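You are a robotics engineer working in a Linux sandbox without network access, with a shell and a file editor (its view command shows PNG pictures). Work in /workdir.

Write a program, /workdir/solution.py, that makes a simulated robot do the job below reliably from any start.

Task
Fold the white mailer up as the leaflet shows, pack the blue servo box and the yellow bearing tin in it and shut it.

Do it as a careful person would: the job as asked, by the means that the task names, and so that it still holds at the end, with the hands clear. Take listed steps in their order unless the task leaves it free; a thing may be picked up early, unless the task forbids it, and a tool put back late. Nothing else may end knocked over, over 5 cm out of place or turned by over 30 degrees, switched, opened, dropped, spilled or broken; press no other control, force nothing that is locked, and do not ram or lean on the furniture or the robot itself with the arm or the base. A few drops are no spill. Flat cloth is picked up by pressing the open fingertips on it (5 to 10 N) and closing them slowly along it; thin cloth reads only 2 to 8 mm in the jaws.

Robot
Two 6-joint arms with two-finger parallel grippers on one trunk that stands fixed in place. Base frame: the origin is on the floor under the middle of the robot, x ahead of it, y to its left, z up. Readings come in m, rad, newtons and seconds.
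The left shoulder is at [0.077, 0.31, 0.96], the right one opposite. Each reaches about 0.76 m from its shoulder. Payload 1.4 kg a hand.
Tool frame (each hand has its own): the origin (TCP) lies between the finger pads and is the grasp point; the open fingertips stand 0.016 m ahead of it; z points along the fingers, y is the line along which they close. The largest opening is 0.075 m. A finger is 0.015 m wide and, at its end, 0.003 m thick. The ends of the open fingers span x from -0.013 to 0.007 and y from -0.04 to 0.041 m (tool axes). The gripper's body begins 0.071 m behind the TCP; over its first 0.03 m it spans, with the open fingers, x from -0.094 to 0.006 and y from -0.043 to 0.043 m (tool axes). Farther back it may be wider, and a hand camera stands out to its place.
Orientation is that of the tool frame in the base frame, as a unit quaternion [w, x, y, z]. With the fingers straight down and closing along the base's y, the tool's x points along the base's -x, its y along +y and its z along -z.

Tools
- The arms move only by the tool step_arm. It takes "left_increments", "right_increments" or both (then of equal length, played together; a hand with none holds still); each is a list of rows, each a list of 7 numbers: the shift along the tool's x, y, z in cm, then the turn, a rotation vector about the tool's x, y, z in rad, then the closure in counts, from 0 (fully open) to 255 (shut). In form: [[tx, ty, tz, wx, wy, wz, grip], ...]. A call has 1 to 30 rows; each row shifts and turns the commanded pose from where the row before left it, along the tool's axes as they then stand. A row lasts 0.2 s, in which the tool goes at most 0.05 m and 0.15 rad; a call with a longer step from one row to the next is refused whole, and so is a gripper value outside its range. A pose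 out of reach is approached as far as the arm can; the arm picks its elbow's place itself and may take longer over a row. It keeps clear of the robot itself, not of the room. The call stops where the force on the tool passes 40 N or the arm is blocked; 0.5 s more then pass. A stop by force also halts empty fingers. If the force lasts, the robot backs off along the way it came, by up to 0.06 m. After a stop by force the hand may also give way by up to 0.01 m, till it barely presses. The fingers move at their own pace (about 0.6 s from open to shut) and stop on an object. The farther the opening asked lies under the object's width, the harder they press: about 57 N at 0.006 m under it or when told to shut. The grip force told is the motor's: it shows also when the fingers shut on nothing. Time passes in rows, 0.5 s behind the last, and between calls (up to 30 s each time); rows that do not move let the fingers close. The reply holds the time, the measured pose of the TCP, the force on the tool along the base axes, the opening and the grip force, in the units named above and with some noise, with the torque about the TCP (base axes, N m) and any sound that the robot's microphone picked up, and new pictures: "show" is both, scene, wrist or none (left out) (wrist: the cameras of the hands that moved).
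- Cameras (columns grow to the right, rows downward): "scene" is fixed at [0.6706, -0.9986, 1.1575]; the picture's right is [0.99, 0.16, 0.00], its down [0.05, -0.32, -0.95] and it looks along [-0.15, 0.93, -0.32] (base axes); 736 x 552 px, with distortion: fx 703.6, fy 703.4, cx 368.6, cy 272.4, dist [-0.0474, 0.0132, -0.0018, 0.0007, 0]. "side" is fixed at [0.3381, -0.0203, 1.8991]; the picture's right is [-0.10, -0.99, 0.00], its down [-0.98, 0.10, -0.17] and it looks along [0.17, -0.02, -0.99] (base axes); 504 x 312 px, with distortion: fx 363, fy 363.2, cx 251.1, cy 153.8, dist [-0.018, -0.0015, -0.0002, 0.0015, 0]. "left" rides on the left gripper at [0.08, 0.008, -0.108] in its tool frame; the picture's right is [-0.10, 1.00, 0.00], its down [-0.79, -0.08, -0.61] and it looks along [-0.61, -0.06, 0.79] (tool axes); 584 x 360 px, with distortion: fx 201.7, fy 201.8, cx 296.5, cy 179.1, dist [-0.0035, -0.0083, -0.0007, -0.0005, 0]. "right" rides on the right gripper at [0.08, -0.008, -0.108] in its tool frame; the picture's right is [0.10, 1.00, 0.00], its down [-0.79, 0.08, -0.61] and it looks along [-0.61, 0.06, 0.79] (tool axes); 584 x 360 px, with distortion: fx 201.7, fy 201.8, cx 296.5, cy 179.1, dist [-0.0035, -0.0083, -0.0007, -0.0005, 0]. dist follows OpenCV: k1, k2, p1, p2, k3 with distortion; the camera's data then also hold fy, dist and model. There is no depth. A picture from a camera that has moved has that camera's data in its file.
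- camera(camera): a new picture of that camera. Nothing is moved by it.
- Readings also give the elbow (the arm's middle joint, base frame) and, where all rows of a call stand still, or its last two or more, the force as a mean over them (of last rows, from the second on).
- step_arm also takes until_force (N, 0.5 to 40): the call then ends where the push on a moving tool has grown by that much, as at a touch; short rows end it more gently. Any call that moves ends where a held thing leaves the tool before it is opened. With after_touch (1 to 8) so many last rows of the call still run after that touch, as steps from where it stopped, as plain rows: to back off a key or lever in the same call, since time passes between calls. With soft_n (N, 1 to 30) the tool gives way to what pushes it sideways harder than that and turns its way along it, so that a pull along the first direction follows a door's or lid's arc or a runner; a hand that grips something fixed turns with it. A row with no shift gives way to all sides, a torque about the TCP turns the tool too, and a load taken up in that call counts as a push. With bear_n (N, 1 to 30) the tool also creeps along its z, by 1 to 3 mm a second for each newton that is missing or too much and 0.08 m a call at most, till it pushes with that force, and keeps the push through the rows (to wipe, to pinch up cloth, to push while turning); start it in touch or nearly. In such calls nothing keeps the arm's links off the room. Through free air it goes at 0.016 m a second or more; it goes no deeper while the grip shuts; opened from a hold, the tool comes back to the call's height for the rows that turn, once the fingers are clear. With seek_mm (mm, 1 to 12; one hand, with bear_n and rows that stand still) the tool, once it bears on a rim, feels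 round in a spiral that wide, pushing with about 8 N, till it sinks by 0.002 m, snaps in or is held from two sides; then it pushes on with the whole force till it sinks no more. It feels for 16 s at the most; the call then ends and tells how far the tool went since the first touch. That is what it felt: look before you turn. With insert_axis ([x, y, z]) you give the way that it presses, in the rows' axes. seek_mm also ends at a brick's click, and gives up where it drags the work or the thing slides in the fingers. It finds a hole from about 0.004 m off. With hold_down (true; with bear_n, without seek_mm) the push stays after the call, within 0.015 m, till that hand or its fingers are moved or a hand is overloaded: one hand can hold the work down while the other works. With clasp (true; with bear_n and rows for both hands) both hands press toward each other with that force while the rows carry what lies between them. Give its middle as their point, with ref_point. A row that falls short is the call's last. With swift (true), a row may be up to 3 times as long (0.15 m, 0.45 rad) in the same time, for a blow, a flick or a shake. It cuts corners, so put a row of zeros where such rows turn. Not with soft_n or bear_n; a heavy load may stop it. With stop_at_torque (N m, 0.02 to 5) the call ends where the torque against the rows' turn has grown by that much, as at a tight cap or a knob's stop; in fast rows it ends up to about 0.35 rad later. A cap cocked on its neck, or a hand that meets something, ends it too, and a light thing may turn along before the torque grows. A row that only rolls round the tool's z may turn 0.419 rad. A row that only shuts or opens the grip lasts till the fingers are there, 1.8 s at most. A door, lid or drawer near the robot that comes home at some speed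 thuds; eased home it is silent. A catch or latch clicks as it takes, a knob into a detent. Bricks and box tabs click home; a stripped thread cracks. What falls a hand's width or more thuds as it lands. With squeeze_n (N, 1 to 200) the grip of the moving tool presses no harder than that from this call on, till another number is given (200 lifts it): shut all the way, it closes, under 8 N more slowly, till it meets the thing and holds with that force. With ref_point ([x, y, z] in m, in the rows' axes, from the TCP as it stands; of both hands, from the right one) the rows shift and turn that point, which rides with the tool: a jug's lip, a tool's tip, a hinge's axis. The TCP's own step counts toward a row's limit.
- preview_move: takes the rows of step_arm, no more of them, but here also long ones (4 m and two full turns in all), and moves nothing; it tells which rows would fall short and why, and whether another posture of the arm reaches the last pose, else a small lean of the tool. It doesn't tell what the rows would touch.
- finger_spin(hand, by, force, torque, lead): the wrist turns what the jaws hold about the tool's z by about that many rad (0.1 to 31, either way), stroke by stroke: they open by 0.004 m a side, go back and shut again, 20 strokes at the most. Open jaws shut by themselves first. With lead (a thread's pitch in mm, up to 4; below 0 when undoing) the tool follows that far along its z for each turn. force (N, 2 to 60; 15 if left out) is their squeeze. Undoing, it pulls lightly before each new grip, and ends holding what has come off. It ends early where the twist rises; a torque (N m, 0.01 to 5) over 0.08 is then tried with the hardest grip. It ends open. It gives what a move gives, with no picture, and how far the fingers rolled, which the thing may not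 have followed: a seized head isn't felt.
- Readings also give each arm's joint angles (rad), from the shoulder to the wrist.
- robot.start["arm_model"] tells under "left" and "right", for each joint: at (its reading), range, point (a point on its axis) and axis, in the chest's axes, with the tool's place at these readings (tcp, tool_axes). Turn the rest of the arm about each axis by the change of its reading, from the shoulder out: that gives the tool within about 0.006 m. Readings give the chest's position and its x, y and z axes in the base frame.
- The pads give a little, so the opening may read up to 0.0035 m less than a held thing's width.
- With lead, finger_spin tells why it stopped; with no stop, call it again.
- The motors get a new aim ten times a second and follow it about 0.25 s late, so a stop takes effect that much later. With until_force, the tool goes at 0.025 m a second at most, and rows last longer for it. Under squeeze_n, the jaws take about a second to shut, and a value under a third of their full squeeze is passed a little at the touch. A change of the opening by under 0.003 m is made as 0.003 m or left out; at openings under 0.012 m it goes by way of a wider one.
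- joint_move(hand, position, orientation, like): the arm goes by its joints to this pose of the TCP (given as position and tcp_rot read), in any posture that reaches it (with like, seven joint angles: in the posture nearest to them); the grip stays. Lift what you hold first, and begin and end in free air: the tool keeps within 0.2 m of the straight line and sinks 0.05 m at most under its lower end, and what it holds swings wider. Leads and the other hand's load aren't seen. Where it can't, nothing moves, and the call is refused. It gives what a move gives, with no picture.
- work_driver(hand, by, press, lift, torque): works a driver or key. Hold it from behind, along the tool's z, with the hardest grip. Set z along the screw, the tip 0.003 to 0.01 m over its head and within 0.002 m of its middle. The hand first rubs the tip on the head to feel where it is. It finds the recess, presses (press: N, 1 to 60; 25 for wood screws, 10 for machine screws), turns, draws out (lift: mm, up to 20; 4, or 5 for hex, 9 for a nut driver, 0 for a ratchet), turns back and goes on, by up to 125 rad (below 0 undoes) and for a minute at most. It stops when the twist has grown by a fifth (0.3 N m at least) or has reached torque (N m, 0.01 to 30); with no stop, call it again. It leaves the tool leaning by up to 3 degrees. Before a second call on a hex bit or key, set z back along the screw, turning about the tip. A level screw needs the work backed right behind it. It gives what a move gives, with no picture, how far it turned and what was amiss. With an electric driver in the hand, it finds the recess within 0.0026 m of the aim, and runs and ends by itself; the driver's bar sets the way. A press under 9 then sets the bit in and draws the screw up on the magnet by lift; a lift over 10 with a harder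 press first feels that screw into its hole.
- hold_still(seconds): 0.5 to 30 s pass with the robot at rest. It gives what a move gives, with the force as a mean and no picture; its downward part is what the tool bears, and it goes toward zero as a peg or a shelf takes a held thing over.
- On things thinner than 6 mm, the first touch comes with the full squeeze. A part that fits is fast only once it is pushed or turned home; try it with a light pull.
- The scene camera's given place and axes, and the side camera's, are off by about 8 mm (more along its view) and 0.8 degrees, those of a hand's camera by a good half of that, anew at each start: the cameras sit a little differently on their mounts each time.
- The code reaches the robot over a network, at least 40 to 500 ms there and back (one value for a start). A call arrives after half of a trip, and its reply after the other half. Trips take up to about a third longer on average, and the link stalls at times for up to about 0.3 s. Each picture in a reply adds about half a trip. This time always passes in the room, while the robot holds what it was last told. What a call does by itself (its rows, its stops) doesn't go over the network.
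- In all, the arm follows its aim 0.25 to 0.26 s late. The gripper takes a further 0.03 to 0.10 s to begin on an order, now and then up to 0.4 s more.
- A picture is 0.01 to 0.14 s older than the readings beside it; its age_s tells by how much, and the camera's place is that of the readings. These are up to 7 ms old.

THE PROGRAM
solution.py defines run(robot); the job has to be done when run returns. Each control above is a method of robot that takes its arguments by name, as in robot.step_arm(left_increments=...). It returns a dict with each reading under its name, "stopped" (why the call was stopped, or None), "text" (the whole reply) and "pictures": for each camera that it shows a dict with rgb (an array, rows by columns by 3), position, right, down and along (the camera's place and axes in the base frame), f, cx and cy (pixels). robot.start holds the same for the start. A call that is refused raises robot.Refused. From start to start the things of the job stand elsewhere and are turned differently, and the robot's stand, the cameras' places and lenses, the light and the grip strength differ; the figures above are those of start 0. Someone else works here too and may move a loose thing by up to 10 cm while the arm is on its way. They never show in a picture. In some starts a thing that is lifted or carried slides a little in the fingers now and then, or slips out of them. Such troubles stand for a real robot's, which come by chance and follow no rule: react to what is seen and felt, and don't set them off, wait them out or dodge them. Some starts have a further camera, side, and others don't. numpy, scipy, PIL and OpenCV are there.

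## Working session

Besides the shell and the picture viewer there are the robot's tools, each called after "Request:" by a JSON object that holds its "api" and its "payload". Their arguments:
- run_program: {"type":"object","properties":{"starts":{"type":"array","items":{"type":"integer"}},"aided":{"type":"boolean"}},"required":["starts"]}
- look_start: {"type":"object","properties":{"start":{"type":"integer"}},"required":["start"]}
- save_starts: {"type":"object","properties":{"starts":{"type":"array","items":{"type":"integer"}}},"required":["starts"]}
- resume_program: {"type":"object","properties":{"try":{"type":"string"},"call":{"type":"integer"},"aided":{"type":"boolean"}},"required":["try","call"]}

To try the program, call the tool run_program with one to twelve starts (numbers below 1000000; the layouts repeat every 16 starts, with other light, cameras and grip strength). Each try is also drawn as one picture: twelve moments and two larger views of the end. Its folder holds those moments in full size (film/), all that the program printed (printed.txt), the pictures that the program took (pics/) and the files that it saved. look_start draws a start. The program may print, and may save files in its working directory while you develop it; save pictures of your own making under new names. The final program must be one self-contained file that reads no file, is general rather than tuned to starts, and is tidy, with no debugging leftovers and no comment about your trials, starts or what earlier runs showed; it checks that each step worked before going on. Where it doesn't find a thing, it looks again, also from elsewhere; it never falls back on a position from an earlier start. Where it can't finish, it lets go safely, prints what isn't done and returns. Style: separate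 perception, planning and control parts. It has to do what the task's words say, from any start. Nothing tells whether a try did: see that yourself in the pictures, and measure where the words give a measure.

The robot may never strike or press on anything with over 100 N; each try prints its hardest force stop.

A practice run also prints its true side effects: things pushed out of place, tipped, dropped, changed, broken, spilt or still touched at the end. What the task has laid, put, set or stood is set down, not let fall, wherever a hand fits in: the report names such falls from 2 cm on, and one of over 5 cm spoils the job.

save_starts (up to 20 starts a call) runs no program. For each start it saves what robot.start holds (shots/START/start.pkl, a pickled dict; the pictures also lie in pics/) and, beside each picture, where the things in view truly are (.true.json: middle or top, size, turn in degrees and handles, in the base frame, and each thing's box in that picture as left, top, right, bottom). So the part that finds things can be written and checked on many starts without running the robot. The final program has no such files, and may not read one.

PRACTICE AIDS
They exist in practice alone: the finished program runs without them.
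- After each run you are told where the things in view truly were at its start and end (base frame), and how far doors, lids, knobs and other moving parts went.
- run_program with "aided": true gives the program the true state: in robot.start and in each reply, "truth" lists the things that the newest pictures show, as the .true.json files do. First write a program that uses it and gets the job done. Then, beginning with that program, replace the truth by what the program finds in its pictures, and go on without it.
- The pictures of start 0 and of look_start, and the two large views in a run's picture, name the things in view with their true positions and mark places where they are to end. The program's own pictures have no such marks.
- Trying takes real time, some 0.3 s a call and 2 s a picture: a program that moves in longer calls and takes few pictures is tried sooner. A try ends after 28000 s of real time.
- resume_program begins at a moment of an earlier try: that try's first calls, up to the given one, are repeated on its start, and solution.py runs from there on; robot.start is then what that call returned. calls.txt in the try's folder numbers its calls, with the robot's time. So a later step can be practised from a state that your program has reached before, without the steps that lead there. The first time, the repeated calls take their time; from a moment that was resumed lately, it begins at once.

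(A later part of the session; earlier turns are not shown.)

```bash
cd /workdir; cat dev/xlib.py
```

```text
def begin(sp):
    hands,name,state=restore(sp)
    if hands is None:
        hands=Hands(sp);B=survey(hands)
        if sp.truth: hands.W=B@inverse(true_frame(sp));note('world shift',np.round((B-true_frame(sp))[:2,3]*1000,1),round(deg(yaw_of(hands.W)),1))
        checkpoint(hands,'survey',B=B);return hands,'survey',dict(B=B)
    return hands,name,state
def at(B,p,R,tip=TIP): return B@pose(mm(*p)-R@tip,R)
def where(hands,h,B,tip=TIP): return np.round(apply(inverse(B)@hands.tool(h),tip)*1000,1)
def att(toward,t,roll=0): return rot_z(rad(toward))@rot_y(-rad(t))@DOWN@rot_z(rad(roll))
def tilted(toward,t): return att(toward,t)[:,2]
def truthB(hands): return hands.W@true_frame(hands.robot)
def now(sp,n): return sp.truth['white mailer '+n]['now']
def status(hands,B,tag,*hs):
    note(tag,*[f"{h[0]}{where(hands,h,B)} w{hands.width(h)*1000:.0f}/{hands.reply[h+'_gripper_force']:.0f} F{np.round(B[:3,:3].T@hands.reply[h+'_contact_force']).astype(int)}" for h in hs],angles(hands.robot))
def lowest(R,w=0):
    "how far the fingertips' lowest corner lies under their middle (mm)"
    return 6.3*abs(R[2,0])+(4+w*500)*abs(R[2,1])

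def cage(hands,A,C,nooks,press=2.0,mu=0.8,step=0.012,squeeze=1.0):
    T=np.linspace(0,1,7);P={h:np.array([apply(blend(A,C,t),mm(*nooks[h],0)) for t in T]) for h in HANDS};ways={}
    for h in HANDS:
        s=SIDE[h];R=attitude([0,0,-1],[-.5,-s,0]);I=P[OTHER[h]]-P[h];I/=np.linalg.norm(I,axis=1)[:,None]
        D=np.gradient(P[h],axis=0);D/=np.linalg.norm(D,axis=1)[:,None];dn=np.array([0,0,-press])
        out=A[:3,:3]@np.r_[np.sign(nooks[h]),0]*.009
        def W(p,f=(0,0,0),**k): return Way(pose(p-R@TIP,R),0,f,**k)
        ways[h]=[[W(P[h][0]+out+[0,0,.06]),W(P[h][0]+out+[0,0,.025]),W(P[h][0]+out,dn,step=.008,rest=1)],
                 [W(P[h][0],dn+I[0]*(squeeze+mu*press),step=.006,rest=1)],
                 [W(P[h][k],dn+I[k]*squeeze+D[k]*mu*press,step=step) for k in range(7)]+[W(P[h][6],dn+I[6]*squeeze,rest=1)],
                 [W(P[h][6]-.006*I[6]+[0,0,.002],step=.004),W(P[h][6]-.01*I[6]+[0,0,.05],step=.02)]]
    for k in range(4):
        hands.move({h:ways[h][k] for h in HANDS})
        if k<3: status(hands,(A,A,C)[k],'cage',*HANDS)
    note('wanted',np.round((inverse(hands.W)@C)[:2,3]*1000),round(deg(yaw_of(inverse(hands.W)@C))),'got',angles(hands.robot))
def W(B,p,R,opening=0,push=(0,0,0),**k): return Way(tip_at(apply(B,mm(*p)),B[:3,:3]@R),opening,B[:3,:3]@np.array(push,float),**k)
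def polar(name,along,r,th,off,ang={}): return round_crease(crease_frame(name,{k:rad(v) for k,v in ang.items()}),along,r,th,off)*1000
def flat(x): return [x] if isinstance(x,Way) else [w for y in x for w in flat(y)]
def lift(hands,h,n,al,wd,wait=4,**k):
    sp=hands.robot;only=' '.join(SHORT(k) for k in CREASES if k.startswith(n) or 'top' in n and k==h+' inner wall')
    for attempt in range(4):
        C=truthB(hands)@crease_frame(n)
        for t,flip in((t,f) for t in sorted(range(-45,46,5),key=abs) for f in((0,1) if h=='left' else (1,0))):
            on,bite,off=w=pinch_way(C,al,wd,t,flip,**k)
            if ease(hands.arms[h],flat(w))>=1: break
        ok=hands.move({h:on}) and hands.move({h:bite},squeeze_n=9)
        held=ok and hands.width(h)>wd-.014 and hands.reply[h+'_gripper_force']>3
        note(n,t,flip,held,where(hands,h,C),round(hands.width(h)*1000,1),hands.reply[h+'_gripper_force'],angles(sp,only))
        if held: sp.hold_still(seconds=wait)
        hands.move({h:off if ok else on[0]});note('  ',angles(sp,only))
        if held: break
def ang(sp): return {k:sp.truth['white mailer '+k]['now'] for k in CREASES if 'white mailer '+k in sp.truth}
def sweep(B,n,A,al,th,r,off,att,f=0,rad_f=0,**k):
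    C=crease_frame(n,{k:rad(v) for k,v in A.items()})
    return W(B,round_crease(C,al,r,th,off)*1000,leaning(*att),0,C[:3,:3]@rot_x(rad(th))@[0,-rad_f,f],**{'step':.012,**k})
def seen(hands,h,B,n,A,tag,only):
    p=where(hands,h,B@crease_frame(n,{k:rad(v) for k,v in A.items()}));note(tag,'al%.0f r%.0f th%.0f'%(p[0],np.hypot(p[1],p[2]-1.5),deg(np.arctan2(p[2]-1.5,p[1]))%360),angles(hands.robot,only))
def up(w,d=.05,v=UP,**k): return Way(pose(d*np.asarray(v))@w.tool,w.opening,**k)
def roll_way(B,h,y=-15,tilt=22):
    s=SIDE[h];C=B@crease_frame(h+' outer wall');out=[]
    def at(I,lean,gap,f=(0,0),t=tilt,**k):
        R=rot_x(rad(-lean))@rot_y(rad(t*s))@rot_z(np.pi*(s>0))@DOWN
        mid=mm(-s*y,*I)+rot_x(rad(-lean))@mm(0,gap/2,0)
        return Way(C@tip_at(mid,R),gap/1000,C[:3,:3]@np.r_[0,f],**{'step':.012,**k})
    def P(r,a): return np.array([r*np.cos(rad(a)),r*np.sin(rad(a))])
    enter=[at((145,70),50,0,t=0,step=.03),at((142,28),50,0,t=0,step=.03),at((138,9),50,0,t=0,step=.008)]
    rise=[at((105,9),50,0,(-.5,0),t=0,step=.008)]+[at(P(103,a)+[0,1.5],55,g,P(.8,a+90),t=t,step=.015) for a,g,t in((20,0,5),(40,0,10),(60,20,15),(80,45,20),(97,60,22))]
    over=[]
    for psi,oz in((130,38),(155,36),(180,35),(205,32),(230,27),(250,23)):
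        I=np.array([-3.5,61])+P(41,psi)+P(3,psi-90);d=np.array([2.5,oz])-I
        over.append(at(I,min(55,deg(np.arctan2(-d[1],d[0]))),np.hypot(*d),P(1.2,psi+90)*[0,1] if psi>150 else P(1,psi+90),step=.008))
    home=at((-3.5,22),0,0,(0,-1),rest=5)
    return enter,rise,over,home,[at((-3.5-15,22),0,30,rest=3),at((-3.5-15,85),0,30,step=.02)]
def jaws(B,h,mid,lean,gap,f=(0,0),y=-15,t=22,**k):
    s=SIDE[h];C=B@crease_frame(h+' outer wall');R=rot_x(rad(-lean))@rot_y(rad(t*s))@rot_z(np.pi*(s>0))@DOWN
    return Way(C@tip_at(mm(-s*y,*mid),R),gap/1000,C[:3,:3]@np.r_[0,f],**{'step':.008,**k})
def score_way(crease, along, width, tilt, flip, turn=48, press=18, opening=OPENING, drag=.006,inward=0):
    R=rot_y(rad(tilt))@rot_z(np.pi*flip)@DOWN
    low=.0063*abs(R[2,0])
    def at(edge,turn,height=0,push=(0,0),jaws=opening,about=0,**pace):
        # turned about the outer finger's tip (about=0) or the inner one's
        tool=tip_at(np.array([along,edge-opening/2,low+(BOARD if about else 0)]),R)
        pivot=np.array([0,edge-about*(opening+.004),BOARD if about else 0])
        return Way(crease@pose(pivot+UP*height)@pose(R=rot_x(rad(turn)))@pose(-pivot)@tool,jaws,crease[:3,:3]@np.r_[0,push],**pace)
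    a,b=width+.010,width-drag
    on=[at(a,-8,.06),at(a,-8,.025),at(a,-8,0,(0,-1.5),step=.008,rest=1),at(b,-8,0,(-1.2,-1.2),step=.004,rest=1)]
    down=[at(b,-2.3,0,(-.5,-3),step=.004),at(b,-1.5,0,(0,-press),about=1,rest=1)]
    shut=width-.02
    bite=[at(b,-1.5,0,(0,-press),shut,1,rest=3)]+[at(b,t,0,(-inward,-press),shut,1,step=.012) for t in(3,7,12,18,26,36,turn)]
    off=[at(b,turn,0,(0,-3),OPENING,1,step=.02,rest=2),at(b,turn,.03,(0,0),OPENING,1,step=.02),at(b,turn/2,.07,(0,0),OPENING,1)]
    return on,down,bite,off
def score(hands,h,n,al,wd,wait=4,squeeze=6,**k):
    sp=hands.robot;only=' '.join(SHORT(k) for k in CREASES if k.startswith(n) or 'top' in n and k==h+' inner wall')
    def st(t): 
        C=truthB(hands)@crease_frame(n);w=hands.width(h);s=np.sign((C[:3,:3].T@hands.tool(h)[:3,1])[1])
        note(' ',t,'A',where(hands,h,C,TIP-[0,s*w/2,0])[1:],'B',where(hands,h,C,TIP+[0,s*w/2,0])[1:],round(w*1000,1),hands.reply[h+'_gripper_force'],np.round(C[:3,:3].T@hands.reply[h+'_contact_force'])[1:],angles(sp,only))
    C=truthB(hands)@crease_frame(n)
    for t,flip in((t,f) for t in sorted(range(-45,46,5),key=abs) for f in((0,1) if h=='left' else (1,0))):
        on,down,bite,off=w=score_way(C,al,wd,t,flip,**k)
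        if ease(hands.arms[h],flat(w))>=1: break
    note(n,t,flip)
    hands.move({h:on[:3]},squeeze_n=squeeze);st('land');hands.move({h:on[3:]});st('drag');hands.move({h:down});st('down')
    hands.move({h:bite[0]});st('bite');[(hands.move({h:b}),st('turn')) for b in bite[1:]]
    sp.hold_still(seconds=wait)
    hands.move({h:off});note('  ',angles(sp,only))
def fing(B,h,I,lean,gap,f=(0,0),y=-15,t=22,**k):
    "by the inner finger's tip"
    return jaws(B,h,np.array(I)+gap/2*np.array([np.cos(rad(lean)),-np.sin(rad(lean))]),lean,gap,f,y,t,**k)
def P2(r,a): return np.array([r*np.cos(rad(a)),r*np.sin(rad(a))])
def inner_tip(hands,h,C):
    w=hands.width(h);s=np.sign((C[:3,:3].T@hands.tool(h)[:3,1])[1]);return where(hands,h,C,TIP-[0,s*w/2,0])[1:],where(hands,h,C,TIP+[0,s*w/2,0])[1:]
def strad(B,h,o,beta,s,gap,c=0,f=(0,0),**k):
    return jaws(B,h,P2(59,o)+[0,1.5]-P2(s,beta)+P2(c,beta-90),90-beta,gap,f,**k)
def chain(B,h,o,t,i,r=42,d=45,f=(0,0),off=(0,0),top=57,**k):
    O=P2(r,o)+[0,1.5]+P2(2+off[0],o-90);I=P2(59,o)+[0,1.5]+P2(6.9,o+t)+P2(d,o+t+i)+P2(2+off[1],o+t+i-90)
    v=O-I;lean=deg(np.arctan2(-v[1],v[0]))
    return fing(B,h,I,min(lean,top),min(np.hypot(*v),72),f,**k)
def mir(h,b,l,r): return (b,l,r) if h=='left' else (180-b,l,-r)
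def holder(hands,h,B,spot,at,f):
    "designed for the right hand"
    s=SIDE[h];return hold_way(B,(s*spot[0],spot[1]),leaning(*mir(OTHER[h],*at)),f)
def back_wall(hands):
    sp=hands.robot;B=truthB(hands);L='left';n='back wall'
    on,off=hold_way(B,(70,-5),leaning(150,38,-90),14)
    def P(th,x,o,lean,f=1.2,fx=0,**k):
        return W(B,polar('back wall',x,124,th,o),leaning(10-10*min(th/60,1),lean,-85),0,f*rot_x(rad(th))@UP+[fx,0,0],**{'step':.012,**k})
    R=leaning(10,52,-85)
    def st(t): p=where(hands,'left',B);note(t,p,round(deg(np.arctan2(p[2]-1.5,p[1]-56.5))),angles(sp,'BW L LLW ROW LBE RBE'))
    hands.move({L:[W(B,(-165,180,70),R),W(B,(-160,180,30),R),W(B,(-155,180,10),R,step=.008),W(B,(-155,180,10),R,rest=1)],'right':on})
    hands.move({L:[W(B,(-102,180,10),R,0,(1,0,0),step=.008),P(12,-98,0,56,fx=1),P(30,-96,0,65,fx=1),P(46,-96,0,68,fx=1)]});st('up')
    sp.hold_still(seconds=2)
    hands.move({L:[P(25,-100,0,65,0),P(7,-105,0,58,0),P(7,-65,0,58,0,fx=.5)]+[P(th,-60,o,l) for th,o,l in((20,6,68),(45,8,70),(70,8,65),(90,8,60),(108,8,60))]});st('108')
    sp.hold_still(seconds=2)
    hands.move({L:[P(th,-60,8,60,0,step=.025) for th in(90,70,50)]});st('back')
    B=truthB(hands);on2,off2=hold_way(B,(145,-20),leaning(172,33,90),15)
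    hands.move({'right':off});hands.move({'right':on2})
    hands.move({L:[P(th,-60,8,60) for th in(70,90,110,125,138)]});st('138')
    S=lambda th,r,x,a,f,rf=0,**k:sweep(B,n,{},x,th,r,7,a,f,rf,**k)
    a=(-25,33,10)
    hands.move({L:[S(138,105,-55,(-5,54,-65),1.3,.8),S(138,90,-50,(-10,48,-45),1.5,1),S(138,70,-40,(-18,40,-17),2,1.3),S(138,47,-30,a,3,1.8)]});st('slid')
    hands.move({L:[S(146,47,-30,a,8),S(153,47,-30,a,14,rest=2)]});st('pressed')
    sp.hold_still(seconds=3);st('held')
    hands.move({L:[S(140,47,-30,a,3),S(135,70,-40,(-18,40,-17),1,-.5),S(132,105,-55,(-5,54,-65),.8,-.5)]+[P(th,-60,8,60,0,step=.025) for th in(125,105,85,70)]});st('back')
    hands.move({'right':off2,L:W(B,(-190,120,120),leaning(0,55,-85),step=.025)})
def front_wall(hands):
    sp=hands.robot;B=truthB(hands);L='left';A={}
    on,off=hold_way(B,(35,20),leaning(165,35,-25),18)
    n='front wall';at=(28,42,20);path=[sweep(B,n,A,40,th,r,o,at,f) for th,r,o,f in((12,74,8,0),(23,55,14,.5),(38,52,13,1.5),(55,50,10,2),(75,49,7,2.3),(95,48,7,2.4),(115,48,7,2.4),(132,47,7,2.4),(146,47,7,8),(153,47,7,14))]
    hands.move({L:[W(B,(-170,-60,120),leaning(10,35,0)),up(path[0],.07),up(path[0],.02),path[0]],'right':on})
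    hands.move({L:path[1:]});seen(hands,L,B,n,A,'fw','FW BW LFE');sp.hold_still(seconds=3);seen(hands,L,B,n,A,'held','FW BW LFE')
    hands.move({L:[sweep(B,n,A,40,138,48,7,at,2)]+[sweep(B,n,A,40,th,49,7,at,step=.025) for th in(110,80,70)]});seen(hands,L,B,n,A,'back','FW BW LFE')
    hands.move({L:up(hands.goal[L],.06)})
def ears(hands,h):
    sp=hands.robot;B=truthB(hands);A=ang(sp);s=-SIDE[h];H=h[0].upper();only=f'FW BW {H}FE {H}BE'
    n=h+' front ear';a0=A[n]-22
    path=[sweep(B,n,A,-92*s,th,40,8,mir(h,20-20*np.clip(th/100,0,1),40,0),f) for th,f in((a0,0),(a0+25,.5),(10,.8),(40,.8),(70,.8),(100,.8),(125,.8),(145,1.5))]
    hands.move({h:[up(path[0],.06),*path]});seen(hands,h,B,n,A,'ear',only);sp.hold_still(seconds=3)
    hands.move({h:[sweep(B,n,A,-92*s,th,42,8,mir(h,0,40,0),step=.025) for th in(110,70)]})
    n=h+' back ear';a0=A[n]-22
    path=[sweep(B,n,A,92*s,th,42,8,mir(h,b,l,-88),f) for th,b,l,f in((a0,0,50,0),(a0+25,0,50,.5),(10,5,50,.8),(40,25,50,.8),(70,40,52,.8),(100,45,56,.8),(125,45,58,.8),(145,45,58,1.5))]
    out=-B[:3,0]*s
    hands.move({h:[W(B,(-170*s,0,90),leaning(*mir(h,0,45,-45))),up(up(path[0],.05,out),.03),up(path[0],.04,out),*path]});seen(hands,h,B,n,A,'ear',only);sp.hold_still(seconds=3)
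    hands.move({h:[sweep(B,n,A,92*s,th,42,8,mir(h,40,52,-88),step=.025) for th in(110,70)]+[W(B,(-180*s,-20,100),leaning(*mir(h,20,45,-60)))]});note(angles(sp))
def repush(hands,h):
    sp=hands.robot;B=truthB(hands);A={};s=-SIDE[h]
    at=mir(h,28,42,20);p=[sweep(B,'front wall',A,60*s,th,50,7,at,f) for th,f in((60,0),(80,.6),(95,1))]
    hands.move({h:[W(B,(-130*s,-100,110),leaning(*at)),up(p[0],.05),*p]});note('fw',angles(sp,'FW BW'))
    hands.move({h:[p[1],p[0],up(p[0],.05),W(B,(-190*s,-20,120),leaning(*mir(h,10,50,-50)))]})
    p=[sweep(B,'back wall',A,-65*s,th,124,8,mir(h,0,60,-85),f,step=.02) for th,f in((65,0),(80,.3),(95,.5))];out=W(B,(-190*s,120,110),leaning(*mir(h,0,55,-85)))
    hands.move({h:[out,*p]});note('bw',angles(sp,'FW BW'))
    hands.move({h:[p[1],p[0],out]});note(angles(sp))
def leave(hands,h,B):
    hands.move({h:[up(hands.goal[h],.012,step=.008),up(hands.goal[h],.09),W(B,(170*SIDE[h],-30,130),leaning(*mir(h,10,30,-30)))]})
def ear_hold(B,h,lean=38):
    s=SIDE[h];R=leaning(*mir(h,0,lean,180));E=lambda z,g,f,**k:W(B,(96*s,0,z),R,g/1000,(0,0,-f),**k)
    return [E(130,72,0),E(85,72,0),E(63,72,1,step=.008),E(62,72,6,rest=1),E(59,60,7,rest=1),E(55,48,8,rest=1),E(52,38,8,rest=2)]
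def roll(hands,L,B,finish=True):
    sp=hands.robot;C=B@crease_frame(L+' outer wall');H=L[0].upper()
    def st(t): note(t,*inner_tip(hands,L,C),round(hands.width(L)*1000),hands.reply[L+'_gripper_force'],angles(sp,f'{H}OW {H}WT {H}IW FW BW {H}FE {H}BE'))
    hands.move({L:[fing(B,L,P2(84,52),55,25,P2(.4,140)),fing(B,L,P2(80,68),55,35,P2(.6,160)),fing(B,L,P2(79,82),55,40,(-.8,0))]},squeeze_n=10);st('risen')
    for I,lean,gap,f in(((-3,77),55,44,(-1.5,-.5)),((-9,75),55,42,(-2.5,-2)),((-14,70),50,38,(-2,-3.5)),((-19,64),45,34,(-1,-4))):
        hands.move({L:fing(B,L,I,lean,gap,f)});st(I)
    for s,r,d,f in(((89,80,45),36,22,(0,-2.5)),((89,88,55),33,30,(0,-1.5)),((89,90,70),26,38,(0,-1.2))):
        hands.move({L:chain(B,L,*s,r,d,f)});st(s)
    hands.move({L:jaws(B,L,(-3.5,23),0,0,(0,-3),rest=3)},squeeze_n=10);st('sq10')
    hands.move({L:jaws(B,L,(-3.5,23),0,0,(0,-3),rest=3)},squeeze_n=30);st('sq30')
    if finish: hands.move({L:roll_way(B,L)[-1]});st('off');hands.look(L)
def E_(B,h,g,f=12,lean=38,**k): return W(B,(96*SIDE[h],0,np.interp(g,(18,38,48,60,72),(47,53,57,61,63))),leaning(*mir(h,0,lean,180)),g/1000,(0,0,-f),**k)
def roll(hands,L,B,finish=True,other=None):
    sp=hands.robot;C=B@crease_frame(L+' outer wall');H=L[0].upper()
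    def st(t): note(t,*inner_tip(hands,L,C),round(hands.width(L)*1000),hands.reply[L+'_gripper_force'],angles(sp,f'{H}OW {H}WT {H}IW FW BW {H}FE {H}BE {H}LW'))
    def close(*G):
        if other: hands.move({other:[E_(B,other,g,rest=1) for g in G]});st(f'closed {G[-1]}')
    hands.move({L:[fing(B,L,P2(84,52),55,25,P2(.4,140)),fing(B,L,P2(80,68),55,35,P2(.6,160)),fing(B,L,P2(79,84),55,40,(-.8,0))]},squeeze_n=10);st('risen')
    close(60,48,36,28)
    for I,lean,gap,f in(((-3,77),55,44,(-1.5,-.5)),((-9,75),55,42,(-2.5,-2)),((-14,70),50,38,(-2,-3.5)),((-19,64),45,34,(-1,-4))):
        hands.move({L:fing(B,L,I,lean,gap,f)});st(I)
    close(16)
    for s,r,d,f in(((89,80,45),36,22,(0,-2.5)),((89,88,55),33,30,(0,-1.5)),((89,90,70),26,38,(0,-1.2))):
        hands.move({L:chain(B,L,*s,r,d,f)});st(s)
    hands.move({L:jaws(B,L,(-3.5,23),0,0,(0,-3),rest=3)},squeeze_n=10);st('sq10')
    hands.move({L:jaws(B,L,(-3.5,23),0,0,(0,-3),rest=3)},squeeze_n=30);st('sq30')
    if finish: hands.move({L:roll_way(B,L)[-1]});st('off');hands.look(L)
def side_log(hands,L,B):
    sp=hands.robot;C=B@crease_frame(L+' outer wall');H=L[0].upper()
    def st(t): note(t,*inner_tip(hands,L,C),round(hands.width(L)*1000),hands.reply[L+'_gripper_force'],np.round(C[:3,:3].T@hands.reply[L+'_contact_force'])[1:],angles(sp,f'{H}OW {H}WT {H}IW FW BW {H}FE {H}BE {H}LW'))
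    return st
def prefold(hands,L,B):
    sp=hands.robot;st=side_log(hands,L,B);o=now(sp,L+' outer wall')
    hands.move({L:[fing(B,L,P2(150,35),45,10,step=.02),strad(B,L,o,o+22,-78,40,step=.02),strad(B,L,o,o+22,7,40,step=.012)]},squeeze_n=25);st('in')
    hands.move({L:[strad(B,L,o,o+35,7,25),strad(B,L,o,o+40,5,0,rest=3)]});st('sq')
    for oo,b in((35,95),(28,105),(22,117)):
        hands.move({L:strad(B,L,oo,b,2,0,f=P2(2,oo-90))});st((oo,b))
    sp.hold_still(seconds=2)
    hands.move({L:[strad(B,L,25,100,0,35,rest=2),strad(B,L,25,90,-80,35,step=.02)]});st('off')
def side_log(hands,L,B):
    sp=hands.robot;C=B@crease_frame(L+' outer wall');H=L[0].upper()
    def st(t):
        a=[now(sp,L+' '+k) for k in('outer wall','wall top','inner wall')]
        note(t,*np.round(inner_tip(hands,L,C)).astype(int),round(hands.width(L)*1000),round(hands.reply[L+'_gripper_force']),np.round(C[:3,:3].T@hands.reply[L+'_contact_force'])[1:].astype(int),'/'.join('%.0f'%v for v in a),angles(sp,f'FW BW {H}FE {H}BE'))
    return st
def first_raise(hands,L,B):
    st=side_log(hands,L,B);enter,rise,*_=roll_way(B,L)
    hands.move({L:enter+rise[:3]+[fing(B,L,P2(100,60),55,15,P2(.8,150),t=13),fing(B,L,P2(100,85),55,35,P2(.8,170),t=18)]},squeeze_n=12);st('risen')
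    hands.move({L:[fing(B,L,P2(100,60),55,30,step=.02),fing(B,L,P2(88,40),55,20,step=.02)]});st('back')
def prefold(hands,L,B):
    sp=hands.robot;st=side_log(hands,L,B);o=now(sp,L+' outer wall');K=dict(y=10,t=22)
    hands.move({L:[fing(B,L,P2(150,35),45,10,step=.02),strad(B,L,o,o+22,-78,40,step=.02,**K),strad(B,L,o,o+22,9,40,step=.012,**K)]},squeeze_n=25);st('in')
    hands.move({L:[strad(B,L,o,o+35,8,25,**K),strad(B,L,o-3,o+48,6,25,**K),strad(B,L,o-3,o+48,5,0,rest=3,**K)]});st('sq')
    for oo,b,s,f,q in((24,92,2,2,25),(14,100,0,3,45),(6,108,-2,5,45)):
        hands.move({L:strad(B,L,oo,b,s,0,f=(0,-f),**K)},squeeze_n=q);st((oo,b))
    sp.hold_still(seconds=1)
    hands.move({L:[strad(B,L,8,105,-3,35,rest=2,**K),strad(B,L,15,100,-80,35,step=.02,**K)]});st('off')
def second_raise(hands,L,B):
    st=side_log(hands,L,B)
    hands.move({L:[fing(B,L,(85,115),50,30,step=.02),chain(B,L,22,58,10,r=50,off=(10,15),step=.02)]},squeeze_n=10);st('out')
    for s,r,d,f,off in(((35,58,12),46,42,(-.3,0),(0,0)),((50,58,12),42,42,(-.5,0),(0,2)),((65,58,12),42,45,(-.8,0),(0,6)),((80,58,12),42,45,(-1,0),(0,8))):
        hands.move({L:chain(B,L,*s,r,d,f,off)});st(s)
def hook(hands,L,B):
    st=side_log(hands,L,B)
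    for s,r,d,f,off in(((90,60,12),42,45,(-2,0),(0,8)),((90,75,22),42,45,(-2,-.5),(0,0)),((90,80,40),38,42,(-2,-1),(0,0)),((90,80,62),28,45,(-1,-1),(0,0)),((90,78,78),14,48,(0,-1),(0,0))):
        hands.move({L:chain(B,L,*s,r,d,f,off)});st(s)
def click(hands,L,B):
    st=side_log(hands,L,B)
    for k in range(3):
        hands.move({L:[jaws(B,L,(-8,12),0,28,(0,-1),rest=1),jaws(B,L,(-3.5,12),0,0,(0,-1),rest=5)]},squeeze_n=200);st('full')
        hands.move({L:[jaws(B,L,(-3.5,12),0,15,rest=1),jaws(B,L,(-3.5,26),0,15,rest=1)]});st('loose')
        hands.move({L:jaws(B,L,(-3.5,26),0,0,(0,0),rest=8)},squeeze_n=7);st('light')
        hands.move({L:[jaws(B,L,(-3.5,18),0,0,(0,-5),step=.004),jaws(B,L,(-3.5,10),0,0,(0,-8),rest=2,step=.004)]});st('down')
        if 'click' in hands.reply['text']: return True
def grip_side(hands,L,B,f=12):
    hands.move({L:[jaws(B,L,(-10,95),0,45,step=.02),jaws(B,L,(-3.5,25),0,45,step=.012),jaws(B,L,(-3.5,25),0,0,rest=3),jaws(B,L,(-3.5,25),0,0,(0,-f))]},squeeze_n=200)
def off_side(hands,L,B):
    hands.move({L:[jaws(B,L,(-3.5,20),0,45,rest=3),jaws(B,L,(-8,90),0,45,step=.02)]})
def ears(hands,h,top=152,force=2.5):
    sp=hands.robot;B=truthB(hands);A=ang(sp);s=-SIDE[h];H=h[0].upper();only=f'FW BW {H}FE {H}BE'
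    n=h+' front ear';T=np.linspace(A[n]-22,top,int((top-A[n]+22)/25)+1);F=lambda th:np.interp(th,(T[0],T[1],125,top),(0,.7,.8,force))
    path=[sweep(B,n,A,-92*s,th,40,8,mir(h,20-20*np.clip(th/100,0,1),40,0),F(th)) for th in T]
    hands.move({h:[up(path[0],.06),*path]});seen(hands,h,B,n,A,'ear',only);sp.hold_still(seconds=2)
    hands.move({h:[sweep(B,n,A,-92*s,th,42,8,mir(h,0,40,0),step=.025) for th in(110,70)]})
    n=h+' back ear';T=np.linspace(A[n]-22,top,int((top-A[n]+22)/25)+1)
    path=[sweep(B,n,A,92*s,th,42,8,mir(h,np.interp(th,(0,40,70,100),(0,25,40,45)),np.interp(th,(40,125),(50,58)),-88),F(th)) for th in T]
    out=-B[:3,0]*s
    hands.move({h:[W(B,(-170*s,0,90),leaning(*mir(h,0,45,-45))),up(up(path[0],.05,out),.03),up(path[0],.04,out),*path]});seen(hands,h,B,n,A,'ear',only);sp.hold_still(seconds=2)
    hands.move({h:[sweep(B,n,A,92*s,th,42,8,mir(h,40,52,-88),step=.025) for th in(110,70)]+[W(B,(-180*s,-20,100),leaning(*mir(h,20,45,-60)))]});note(angles(sp))
def prefold(hands,L,B,s0=11):
    sp=hands.robot;st=side_log(hands,L,B);o=now(sp,L+' outer wall');K=dict(y=-33,t=11)
    hands.move({L:[fing(B,L,P2(150,35),45,10,step=.02),strad(B,L,o,o+22,-78,40,step=.02,**K),strad(B,L,o,o+22,s0,40,step=.012,**K)]},squeeze_n=25);st('in')
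    hands.move({L:[strad(B,L,o,o+35,s0,25,**K),strad(B,L,o-5,o+50,s0,25,**K)]});st('turned')
    hands.move({L:[strad(B,L,o-5,o+50,s0-2,0,rest=3,**K)]});st('sq')
    for oo,b,s,f,q in((22,92,3,2,25),(13,100,0,3,45),(6,106,-2,5,45)):
        hands.move({L:strad(B,L,oo,b,s,0,f=(0,-f),**K)},squeeze_n=q);st((oo,b))
    sp.hold_still(seconds=1)
    hands.move({L:[strad(B,L,8,103,-3,35,rest=2,**K),strad(B,L,15,100,-80,35,step=.02,**K)]});st('off')
def prefold(hands,L,B,dx=0,last=-12,lean=16):
    sp=hands.robot;st=side_log(hands,L,B);o=now(sp,L+' outer wall');K=dict(y=-33,t=11)
    hands.move({L:[fing(B,L,P2(150,35),45,10,step=.02),strad(B,L,o,o+22,-78,40,step=.02,**K),strad(B,L,o,o+22,9,40,step=.012,**K)]},squeeze_n=30);st('in')
    hands.move({L:[jaws(B,L,(55+dx,19),25,32,**K),jaws(B,L,(57+dx,8),lean,24,(0,-2),**K),jaws(B,L,(57+dx,6),lean,24,(0,-6),rest=1,**K)]});st('down')
    hands.move({L:jaws(B,L,(57+dx,4),lean,0,(0,-8),rest=5,**K)});st('sq')
    for l in(2,last):
        hands.move({L:jaws(B,L,(57+dx,4),l,0,(0,-6),**K)},squeeze_n=50);st(l)
    sp.hold_still(seconds=1)
    hands.move({L:[strad(B,L,8,103,-3,35,rest=2,**K),strad(B,L,15,100,-80,35,step=.02,**K)]});st('off')
def item(hands,n):
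    m=hands.robot.truth[n];return hands.W@on_table(*m['centre'][:2],rad(m['yaw'])),m['size']
def pack(hands,h,n,x,wd):
    sp=hands.robot;I,size=item(hands,n);note(n,size)
    def G(T,R,z,g,f=0,**k): return Way(tip_at(T[:3,3]+UP*z/1000,R),g/1000,(0,0,-f),**k)
    yaw=deg(yaw_of(I))+(90 if size[1]>size[0] else 0)
    Rs=[leaning(yaw+a,0) for a in((0,180) if 'box' in n else range(0,360,15))]
    R=max(Rs,key=lambda R:-abs(hands.arms[h].joints(G(I,R,5,0).tool)[5]))
    hands.move({h:[G(I,R,130,75),G(I,R,45,75),G(I,R,5,75,step=.01,rest=1)]},squeeze_n=20)
    hands.move({h:G(I,R,5,0,rest=5)});note('grip',hands.width(h),hands.reply[h+'_gripper_force'],where(hands,h,I))
    B=truthB(hands);T=B@pose(mm(x,0,3));R2=B[:3,:3]@leaning(*mir(h,0,0,0));F=B@pose(mm(x*1.2,-40,3));F0=B@pose(mm(np.sign(x)*220,-70,3))
    hands.move({h:[G(I,R,30,0,step=.012),G(I,R,100,0),G(F0,R2,100,0),G(F,R2,95,0),G(T,R2,80,0,step=.02),G(T,R2,25,0,step=.015),G(T,R2,5,0,2,step=.006,rest=1)]},carrying=True);note('down',hands.width(h),where(hands,h,B),hands.reply[h+'_contact_force'],angles(sp,'L FW BW'))
    hands.move({h:[G(T,R2,5,wd+9,rest=3),G(T,R2,80,wd+9,step=.015),G(F,R2,100,wd+9),G(F0,R2,110,wd+9)]});note(sp.truth[n],angles(sp,'L FW BW'))
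def grip_front(hands,h,B,x=40,f=10,tilt=0):
    R=leaning(*mir(h,0,tilt,0));G=lambda z,g,f=0,**k:W(B,(x*SIDE[h],-57,z),R,g/1000,(0,0,-f),**k)
    return [G(110,30),G(75,30),G(35,30,step=.012),G(35,0,rest=3),G(35,0,f)],[G(35,30,rest=2),G(80,30,step=.015),G(120,30)]
def wing(hands,h,B,gap=18,depth=45,lean=58,z=135):
    sp=hands.robot;s=SIDE[h];R=leaning(*mir(h,0,lean,0));A=ang(sp);H=h[0].upper()
    Lf=B@panel_poses({k:rad(A[k]) for k in('back wall','lid')})['lid']@pose(mm(0,115.5,1.5),rot_x(-np.pi/2))@pose(mm(0,0,-60.5))
    def J(x,y,g,**k): return W(Lf,(s*(87.3+x),y+g/2,z),R,g/1000,**{'step':.012,**k})
    st=lambda t:note(t,where(hands,h,Lf),round(hands.width(h)*1000),round(hands.reply[h+'_gripper_force']),angles(sp,f'L BW {H}LW TF'))
    hands.move({h:[J(90,-30,10,step=.03),J(80,22,20,step=.02),J(36,22,20)]},squeeze_n=10);st('behind')
    hands.move({h:[J(36,0,20),J(30,-20,32),J(14,-32,42)]});st('half')
    hands.move({h:[J(-10,-34,42),J(-depth,-30,38)]});st('in')
    hands.move({h:J(-depth,2-gap,gap,rest=6)});st('shut')
    hands.move({h:[J(-depth,-30,40,rest=1),J(50,-30,40,step=.02),J(80,-50,40,step=.03)]});st('out')
def pack(hands,h,n,x,wd,lean=30,y=-6):
    sp=hands.robot;I,size=item(hands,n);s=SIDE[h]
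    def G(T,R,z,g,f=0,back=0,**k): return Way(tip_at(T[:3,3]+UP*z/1000-R[:,2]*back/1000,R),g/1000,(0,0,-f),**k)
    yaw=deg(yaw_of(I))
    Rs=[leaning(yaw+a,lean) for a in((0,180) if 'box' in n else range(0,360,15))]
    R=max(Rs,key=lambda R:joint_room(hands.arms[h].joints(G(I,R,60,0).tool)))
    I=pose(I[:3,3]+R[:,2]*[1,1,0]*.008)
    hands.move({h:[G(I,R,110,75),G(I,R,45,75),G(I,R,7,75,step=.01,rest=1)]},squeeze_n=20)
    hands.move({h:G(I,R,7,0,rest=5)});note('grip',hands.width(h),hands.reply[h+'_gripper_force'],where(hands,h,I))
    B=truthB(hands);T=B@pose(mm(x,y+6,3));R2=B[:3,:3]@leaning(90,lean);F=B@pose(mm(x,-45,3));F0=B@pose(mm(s*190,-45,3))
    hands.move({h:[G(I,R,30,0,step=.012),G(I,R,90,0),G(F0,R2,90,0),G(F,R2,85,0),G(T,R2,80,0,step=.02),G(T,R2,25,0,step=.015),G(T,R2,7,0,2,step=.006,rest=1)]},carrying=True);note('down',hands.width(h),where(hands,h,B),hands.reply[h+'_contact_force'],angles(sp,'L FW BW'))
    hands.move({h:[G(T,R2,7,wd+8,rest=3),G(T,R2,10,wd+8,back=75,step=.015),G(F,R2,95,wd+8),G(F0,R2,100,wd+8)]});m=sp.truth[n];note(apply(inverse(true_frame(sp)),m['centre']),m['yaw'],m['tilt'],angles(sp,'L FW BW'))
def lidframe(B,lid=0): return B@pose(mm(0,56.5,60.5),rot_x(rad(lid)))
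def J(Lf,h,x,y,g,z=60,lean=60,**k):
    "back face of the front finger at y"
    return W(Lf,(SIDE[h]*(87.3+x),y+g/2,z),leaning(*mir(h,0,lean,180)),g/1000,**{'step':.012,**k})
def lid_log(hands,h,Lf): return lambda t:note(t,where(hands,h,Lf).round(),round(hands.width(h)*1000),round(hands.reply[h+'_gripper_force']),angles(hands.robot,'L LLW RLW TF'))
def grip_lid(hands,h,B):
    Lf=lidframe(B);hands.move({h:[J(Lf,h,110,-22,44,step=.03),J(Lf,h,-25,-22,44,step=.015),J(Lf,h,-25,0,0,rest=4)]},squeeze_n=200);lid_log(hands,h,Lf)('lid grip')
def off_lid(hands,h,B):
    Lf=lidframe(B);hands.move({h:[J(Lf,h,-25,-30,44,rest=2),J(Lf,h,40,-30,44,step=.02),J(Lf,h,100,-20,44,step=.03)]});lid_log(hands,h,Lf)('off lid')
def wing(hands,h,B,depth=42):
    Lf=lidframe(B);st=lid_log(hands,h,Lf);K=lambda *a,**k:J(Lf,h,*a,**k)
    hands.move({h:[K(100,22,16,step=.03),K(34,22,16)]},squeeze_n=15);st('behind')
    hands.move({h:[K(34,0,20),K(28,-20,34),K(12,-32,44)]});st('half')
    hands.move({h:[K(-10,-36,48),K(-28,-30,42)]});st('in')
    hands.move({h:[K(-depth,-20,30),K(-depth,-3,0,rest=6)]});st('shut')
def wedge(B,h,lid,tuck,r=28,extra=0,x=58,side=60,f=0,lean=-33,ft=0,**k):
    Lf=lidframe(B,lid);apex=np.array([0,109.8]);d=P2(1,90+tuck);Q=apex+r*d+P2(1.5,tuck)
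    R=rot_x(rad(lean))@rot_y(rad(side*SIDE[h]))@rot_z(np.pi*(h=='right'))@DOWN
    u=P2(1,lean);g=max((1.5-Q[0])/u[0],16)+extra
    return W(Lf,(SIDE[h]*x,*(Q+u*g/2)),R,g/1000,np.r_[0,[-f,0]-P2(ft,tuck)],**{'step':.012,**k})

def off_wing(hands,h,B):
    Lf=lidframe(B);hands.move({h:[J(Lf,h,-42,-30,36),J(Lf,h,-30,-62,75,rest=1),J(Lf,h,30,-62,75,step=.02),J(Lf,h,100,-50,75,step=.03)]});lid_log(hands,h,Lf)('off wing')
def tuck(hands,h,B,top=75):
    Lf=lidframe(B);st=lid_log(hands,h,Lf)
    def T(t,x,g,r=14,**k): return W(Lf@pose(mm(0,0,109.8),rot_x(rad(t))),(SIDE[h]*x,0,r),leaning(*mir(h,0,60,0)),g/1000,**{'step':.015,**k})
    hands.move({h:[T(0,190,40,r=40,step=.03),T(0,110,40,r=30,step=.02),T(0,52,40),T(0,52,0,rest=4)]},squeeze_n=200);st('tuck grip')
    hands.move({h:[T(t,52,0) for t in(25,50,top)]});st(top)
    hands.move({h:[T(45,52,0),T(42,52,30,rest=2),T(42,120,30,r=40,step=.02),T(30,180,30,r=40,step=.03)]});st('off')
def wing(hands,h,B,depth=42):
    Lf=lidframe(B);st=lid_log(hands,h,Lf);K=lambda *a,**k:J(Lf,h,*a,**k)
    hands.move({h:[K(100,22,16,step=.03),K(38,22,16)]},squeeze_n=12);st('behind')
    hands.move({h:[K(38,0,20,push=(0,-2,0)),K(30,-18,34,push=(0,-2,0)),K(12,-32,44,push=(-1.5*SIDE[h],-1,0))]});st('half')
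    hands.move({h:[K(-10,-36,48),K(-28,-30,42)]});st('in')
    hands.move({h:[K(-depth,-20,30),K(-depth,-3,0,rest=6)]});st('shut')
def wedge(B,h,lid,tuck,r=28,extra=0,x=58,side=60,f=0,lean=-33,P=0,**k):
    Lf=lidframe(B,lid);apex=np.array([0,109.8]);d=P2(1,90+tuck);Q=apex+r*d+P2(1.5,tuck)
    R=rot_x(rad(lean))@rot_y(rad(side*SIDE[h]))@rot_z(np.pi*(h=='right'))@DOWN
    u=P2(1,lean);g=max((1.5-Q[0])/u[0],16)+extra
    w=W(Lf,(SIDE[h]*x,*(Q+u*g/2)),R,g/1000,(0,-f,0),**{'step':.012,**k});w.push=w.push-P*UP;return w
def lid_press(B,h,lid,lean,g,P=0,s=82,x=52,dz=0,**k):
    Lf=lidframe(B,lid);R=rot_x(rad(lean))@rot_y(rad(60*SIDE[h]))@rot_z(np.pi*(h=='right'))@DOWN
    A=apply(inverse(B)@Lf,mm(SIDE[h]*x,4,s))*1000+[0,0,dz]
    return W(B,A-np.r_[0,P2(g/2,lean)],R,g/1000,(0,0,-P),**{'step':.012,**k})
```

```bash
cd /workdir; sed 's/  */ /g;s/\[ /[/g' runs/084_start12/log.txt | tail -32 | cut -c1-220; cat dev/dry.py | head -75
```

```text
 122 act l[-191 3 89] w75/0 LIW=24 @381,0,-91
LOOK 127 score: LIW=24 @381,0,-91
== score call 128 t=299
 129 hold r[57 -81 7] w1/0 @381,0,-91
 131 act l[-186 26 61] w2/30 FW=22 LOW=4 LWT=5 LIW=35 ROW=3 @377,1,-90 tilt 22
 132 release r[191 -21 140] w1/0 @376,1,-91 tilt 22
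 133 act l[-248 38 83] w34/0 LOW=1 LWT=1 LIW=25 @379,1,-91
LOOK 138 tip: FW=22 @379,1,-91
 139 hold r[55 77 9] w1/0 @379,1,-91
 141 act l[-186 -9 53] w2/31 BW=23 LOW=3 LWT=5 LIW=36 ROW=4 @384,3,-92 tilt 23
 142 release r[193 -28 139] w1/0 ROW=1 @384,3,-92 tilt 23
 143 act l[-245 -20 84] w34/0 LOW=-0 LWT=-0 LIW=23 @381,4,-91 tilt 19
LOOK 148 tip: BW=23 @381,4,-91 tilt 19
== tip call 149 t=365
 151 hold r[72 -7 7] w0/0 BW=19 @378,5,-91
 154 lift_lid l[-184 121 78] w0/23 BW=53 LLW=13 @387,2,-96
LOOK 158 lift_lid: BW=53 LLW=13 @387,2,-96
 160 hold r[147 -25 6] w0/0 @387,3,-96
 165 back_wall l[-163 116 113] w0/23 BW=84 LBE=-6 RBE=-6 @382,6,-94
 166 release r[193 -26 142] w1/0 @382,6,-94
LOOK 171 back_wall: BW=84 LBE=-6 RBE=-6 @382,6,-94
 172 hold r[38 12 8] w0/0 @383,6,-94
 #174 stopped in row 4 (right hand): the force on the tool passed its limit at 40 N 
 174 front_wall l[-32 -121 25] w0/22 FW=25 @397,8,-100
 175 back_off l[-66 -135 116] w20/0 @401,8,-102
 176 back_off r[49 -44 96] w1/0 @400,7,-102
LOOK 181 back_off: BW=81 @400,7,-102
 182 hold r[47 5 6] w0/0 @401,8,-102
 185 front_wall l[-39 -79 115] w0/0 FW=81 LFE=-7 RFE=-7 @402,8,-102
LOOK 189 front_wall: FW=81 LFE=-7 RFE=-7 @402,8,-102
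== walls call 190 t=498
END FW=81 BW=81 LFE=-7 LBE=-6 LLW=13 LIW=23 RFE=-7 RBE=-6 RIW=25 @402,8,-102 calls 190 real 266 from 17:44:57
"""dry run: the job's moves against the clearance model"""
from design import *
import sys,inspect
from scipy.spatial.transform import Rotation
seat=pose(mm(80,0,-108))
def note(*a): pass
class Dry(Hands):
    def __init__(s):
        s.arms={h:ArmModel(h,seat) for h in HANDS};s.goal={h:Way(park_pose(h),.075) for h in HANDS};s.fixed={};s.clicks=0;s.log=[]
    def tool(s,h): return s.goal[h].tool
    def look(s,c): return None
    def grips(s,*a): return True
    def move(s,ways,squeeze=None,carrying=False):
        if not ways: return
        ways={h:[w if isinstance(w,Way) else Way(w) for w in(v if isinstance(v,list) else [v])] for h,v in ways.items()}
        fr=[f.function for f in inspect.stack(0)[1:5] if f.function not in('move','<lambda>','achieve','bend')]
        job=s.job;before=dict(job.mailer.angles);name='/'.join(fr[:2])
        for k in range(max(map(len,ways.values()))):
            leg={h:v[k:k+1] for h,v in ways.items() if k<len(v)};d=s._fill_in(leg)
            for i in range(len(next(iter(d.values())))):
                for h in d: s.goal[h]=d[h][i]
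                s.log.append((name,k,{h:(s.goal[h].tool,s.goal[h].opening) for h in HANDS},{h:leg[h][0].step for h in leg},job.phase))
        s.clicks+=1
        if fr[0] in EFFECT or fr[0]=='act' or name in EFFECT: job.effect(name,fr[0],list(ways))
EFFECT={'lift_lid':{'back wall':60},'back_wall':{'back wall':85},'front_wall':{'front wall':81},'crease_tuck':{'tuck flap':36},'lift':{'outer wall':36,'inner wall':24},'crease':{'outer wall':19,'wall top':55,'inner wall':13},
 'roll':{'outer wall':90,'wall top':85,'inner wall':95,'front wall':88,'back wall':89,'front ear':90,'back ear':90},'hold/wings':{'lid wing':103},'close':{'lid':90}}
class Tb:
    def room(s,p): return np.ones(np.shape(p)[:-1])
class DJ(Job):
    def __init__(s,B):
        s.hands=Dry();s.hands.job=s;s.ways_off={};s.locked=set();s.mailer=Mailer(B);s.table=Tb();s.A={};s.states=[{}];s.phase=0
    def place_mailer(s,*a): pass
    def find(s,t,h=None): return on_table(.42,.42*(1 if 'blue' in t.name else -1),0)
    def effect(s,name,f,hs):
        for h in hs:
            e=EFFECT.get(name,EFFECT.get(f))
            if name=='act/score': e={'inner wall':21} if s.mailer.angles['left inner wall']<1 else {'front wall':23} if s.mailer.angles['front wall']<1 else {'lid wing':24}
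            if name=='act/fold_ears': e={'front ear':84,'back ear':80,'front wall':73,'back wall':73} if not s.locked else {'front ear':90,'back ear':88}
            if f=='roll' and h=='left' and not s.locked: continue
            s.A.update({k if k in PANELS else f'{h} {k}':v for k,v in e.items()})
    def sense(s,v):
        s.states.append(dict(s.A));s.phase+=1;return Mailer(s.mailer.place,s.A)
def dry(B):
    j=DJ(B)
    for n,f in j.steps()[2:]: f()
    return j
def groups(j):
    import itertools
    return [(k,list(g)) for k,g in itertools.groupby(j.hands.log,key=lambda e:(e[0],tuple(e[3]),e[4]))]
if __name__=='__main__':
  if sys.argv[1]=='clear':
    B=P_(*eval(sys.argv[2]));j=dry(B);print('rows',len(j.hands.log))
    for (name,hs,ph),g in groups(j):
        out={}
        for _,k,tools,steps,_ in g[::1]:
            c=[clearance(B,j.states[min(p,len(j.states)-1)],tools) for p in((ph,ph+1) if max(steps.values())>=.02 else(ph,))]
            for w in c[0]:
                if w!='hands' and w[0] not in [h[0] for h in steps]: continue
                if w.split(':')[-1] in PANELS:
                    if max(steps.values())<.02 and not(any(t in w for t in('lid','tuck')) and 5<ph<17): continue
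                    v=max(x.get(w,99) for x in c)
                else: v=c[0][w]
                if v<out.get(w,(9,))[0]: out[w]=(round(v),k)
        print(name,[h[0] for h in hs],len(g),dict(sorted(out.items(),key=lambda kv:kv[1])[:5]))
  else:
    for P in eval(sys.argv[2]):
        j=dry(P_(*P));out={}
        for (name,hs,ph),g in groups(j):
            for _,k,tools,steps,_ in g:
                for h in steps:
                    q=backward(h,tools[h][0]);m=np.minimum(q-JOINT_LOW,JOINT_HIGH-q);c=apply(tools[h][0],HAND_CORNERS);b=np.maximum(c[:,0]-SHELF_X,c[:,2]-SHELF_Z).min()*1000
                    for key,v,t in((f'q{m.argmin()+1}',-deg(gap(tools[h][0],j.hands.arms[h].within_reach(tools[h][0]))[1]),-3),('body',b,12)):
                        key=f'{name.split("/")[0] if name[:3] not in("act","hol","rel") else name}{ph} {h[0]} {key}'
                        if v<out.get(key,(t,))[0]: out[key]=(round(v),k)
        print(P,out)
```

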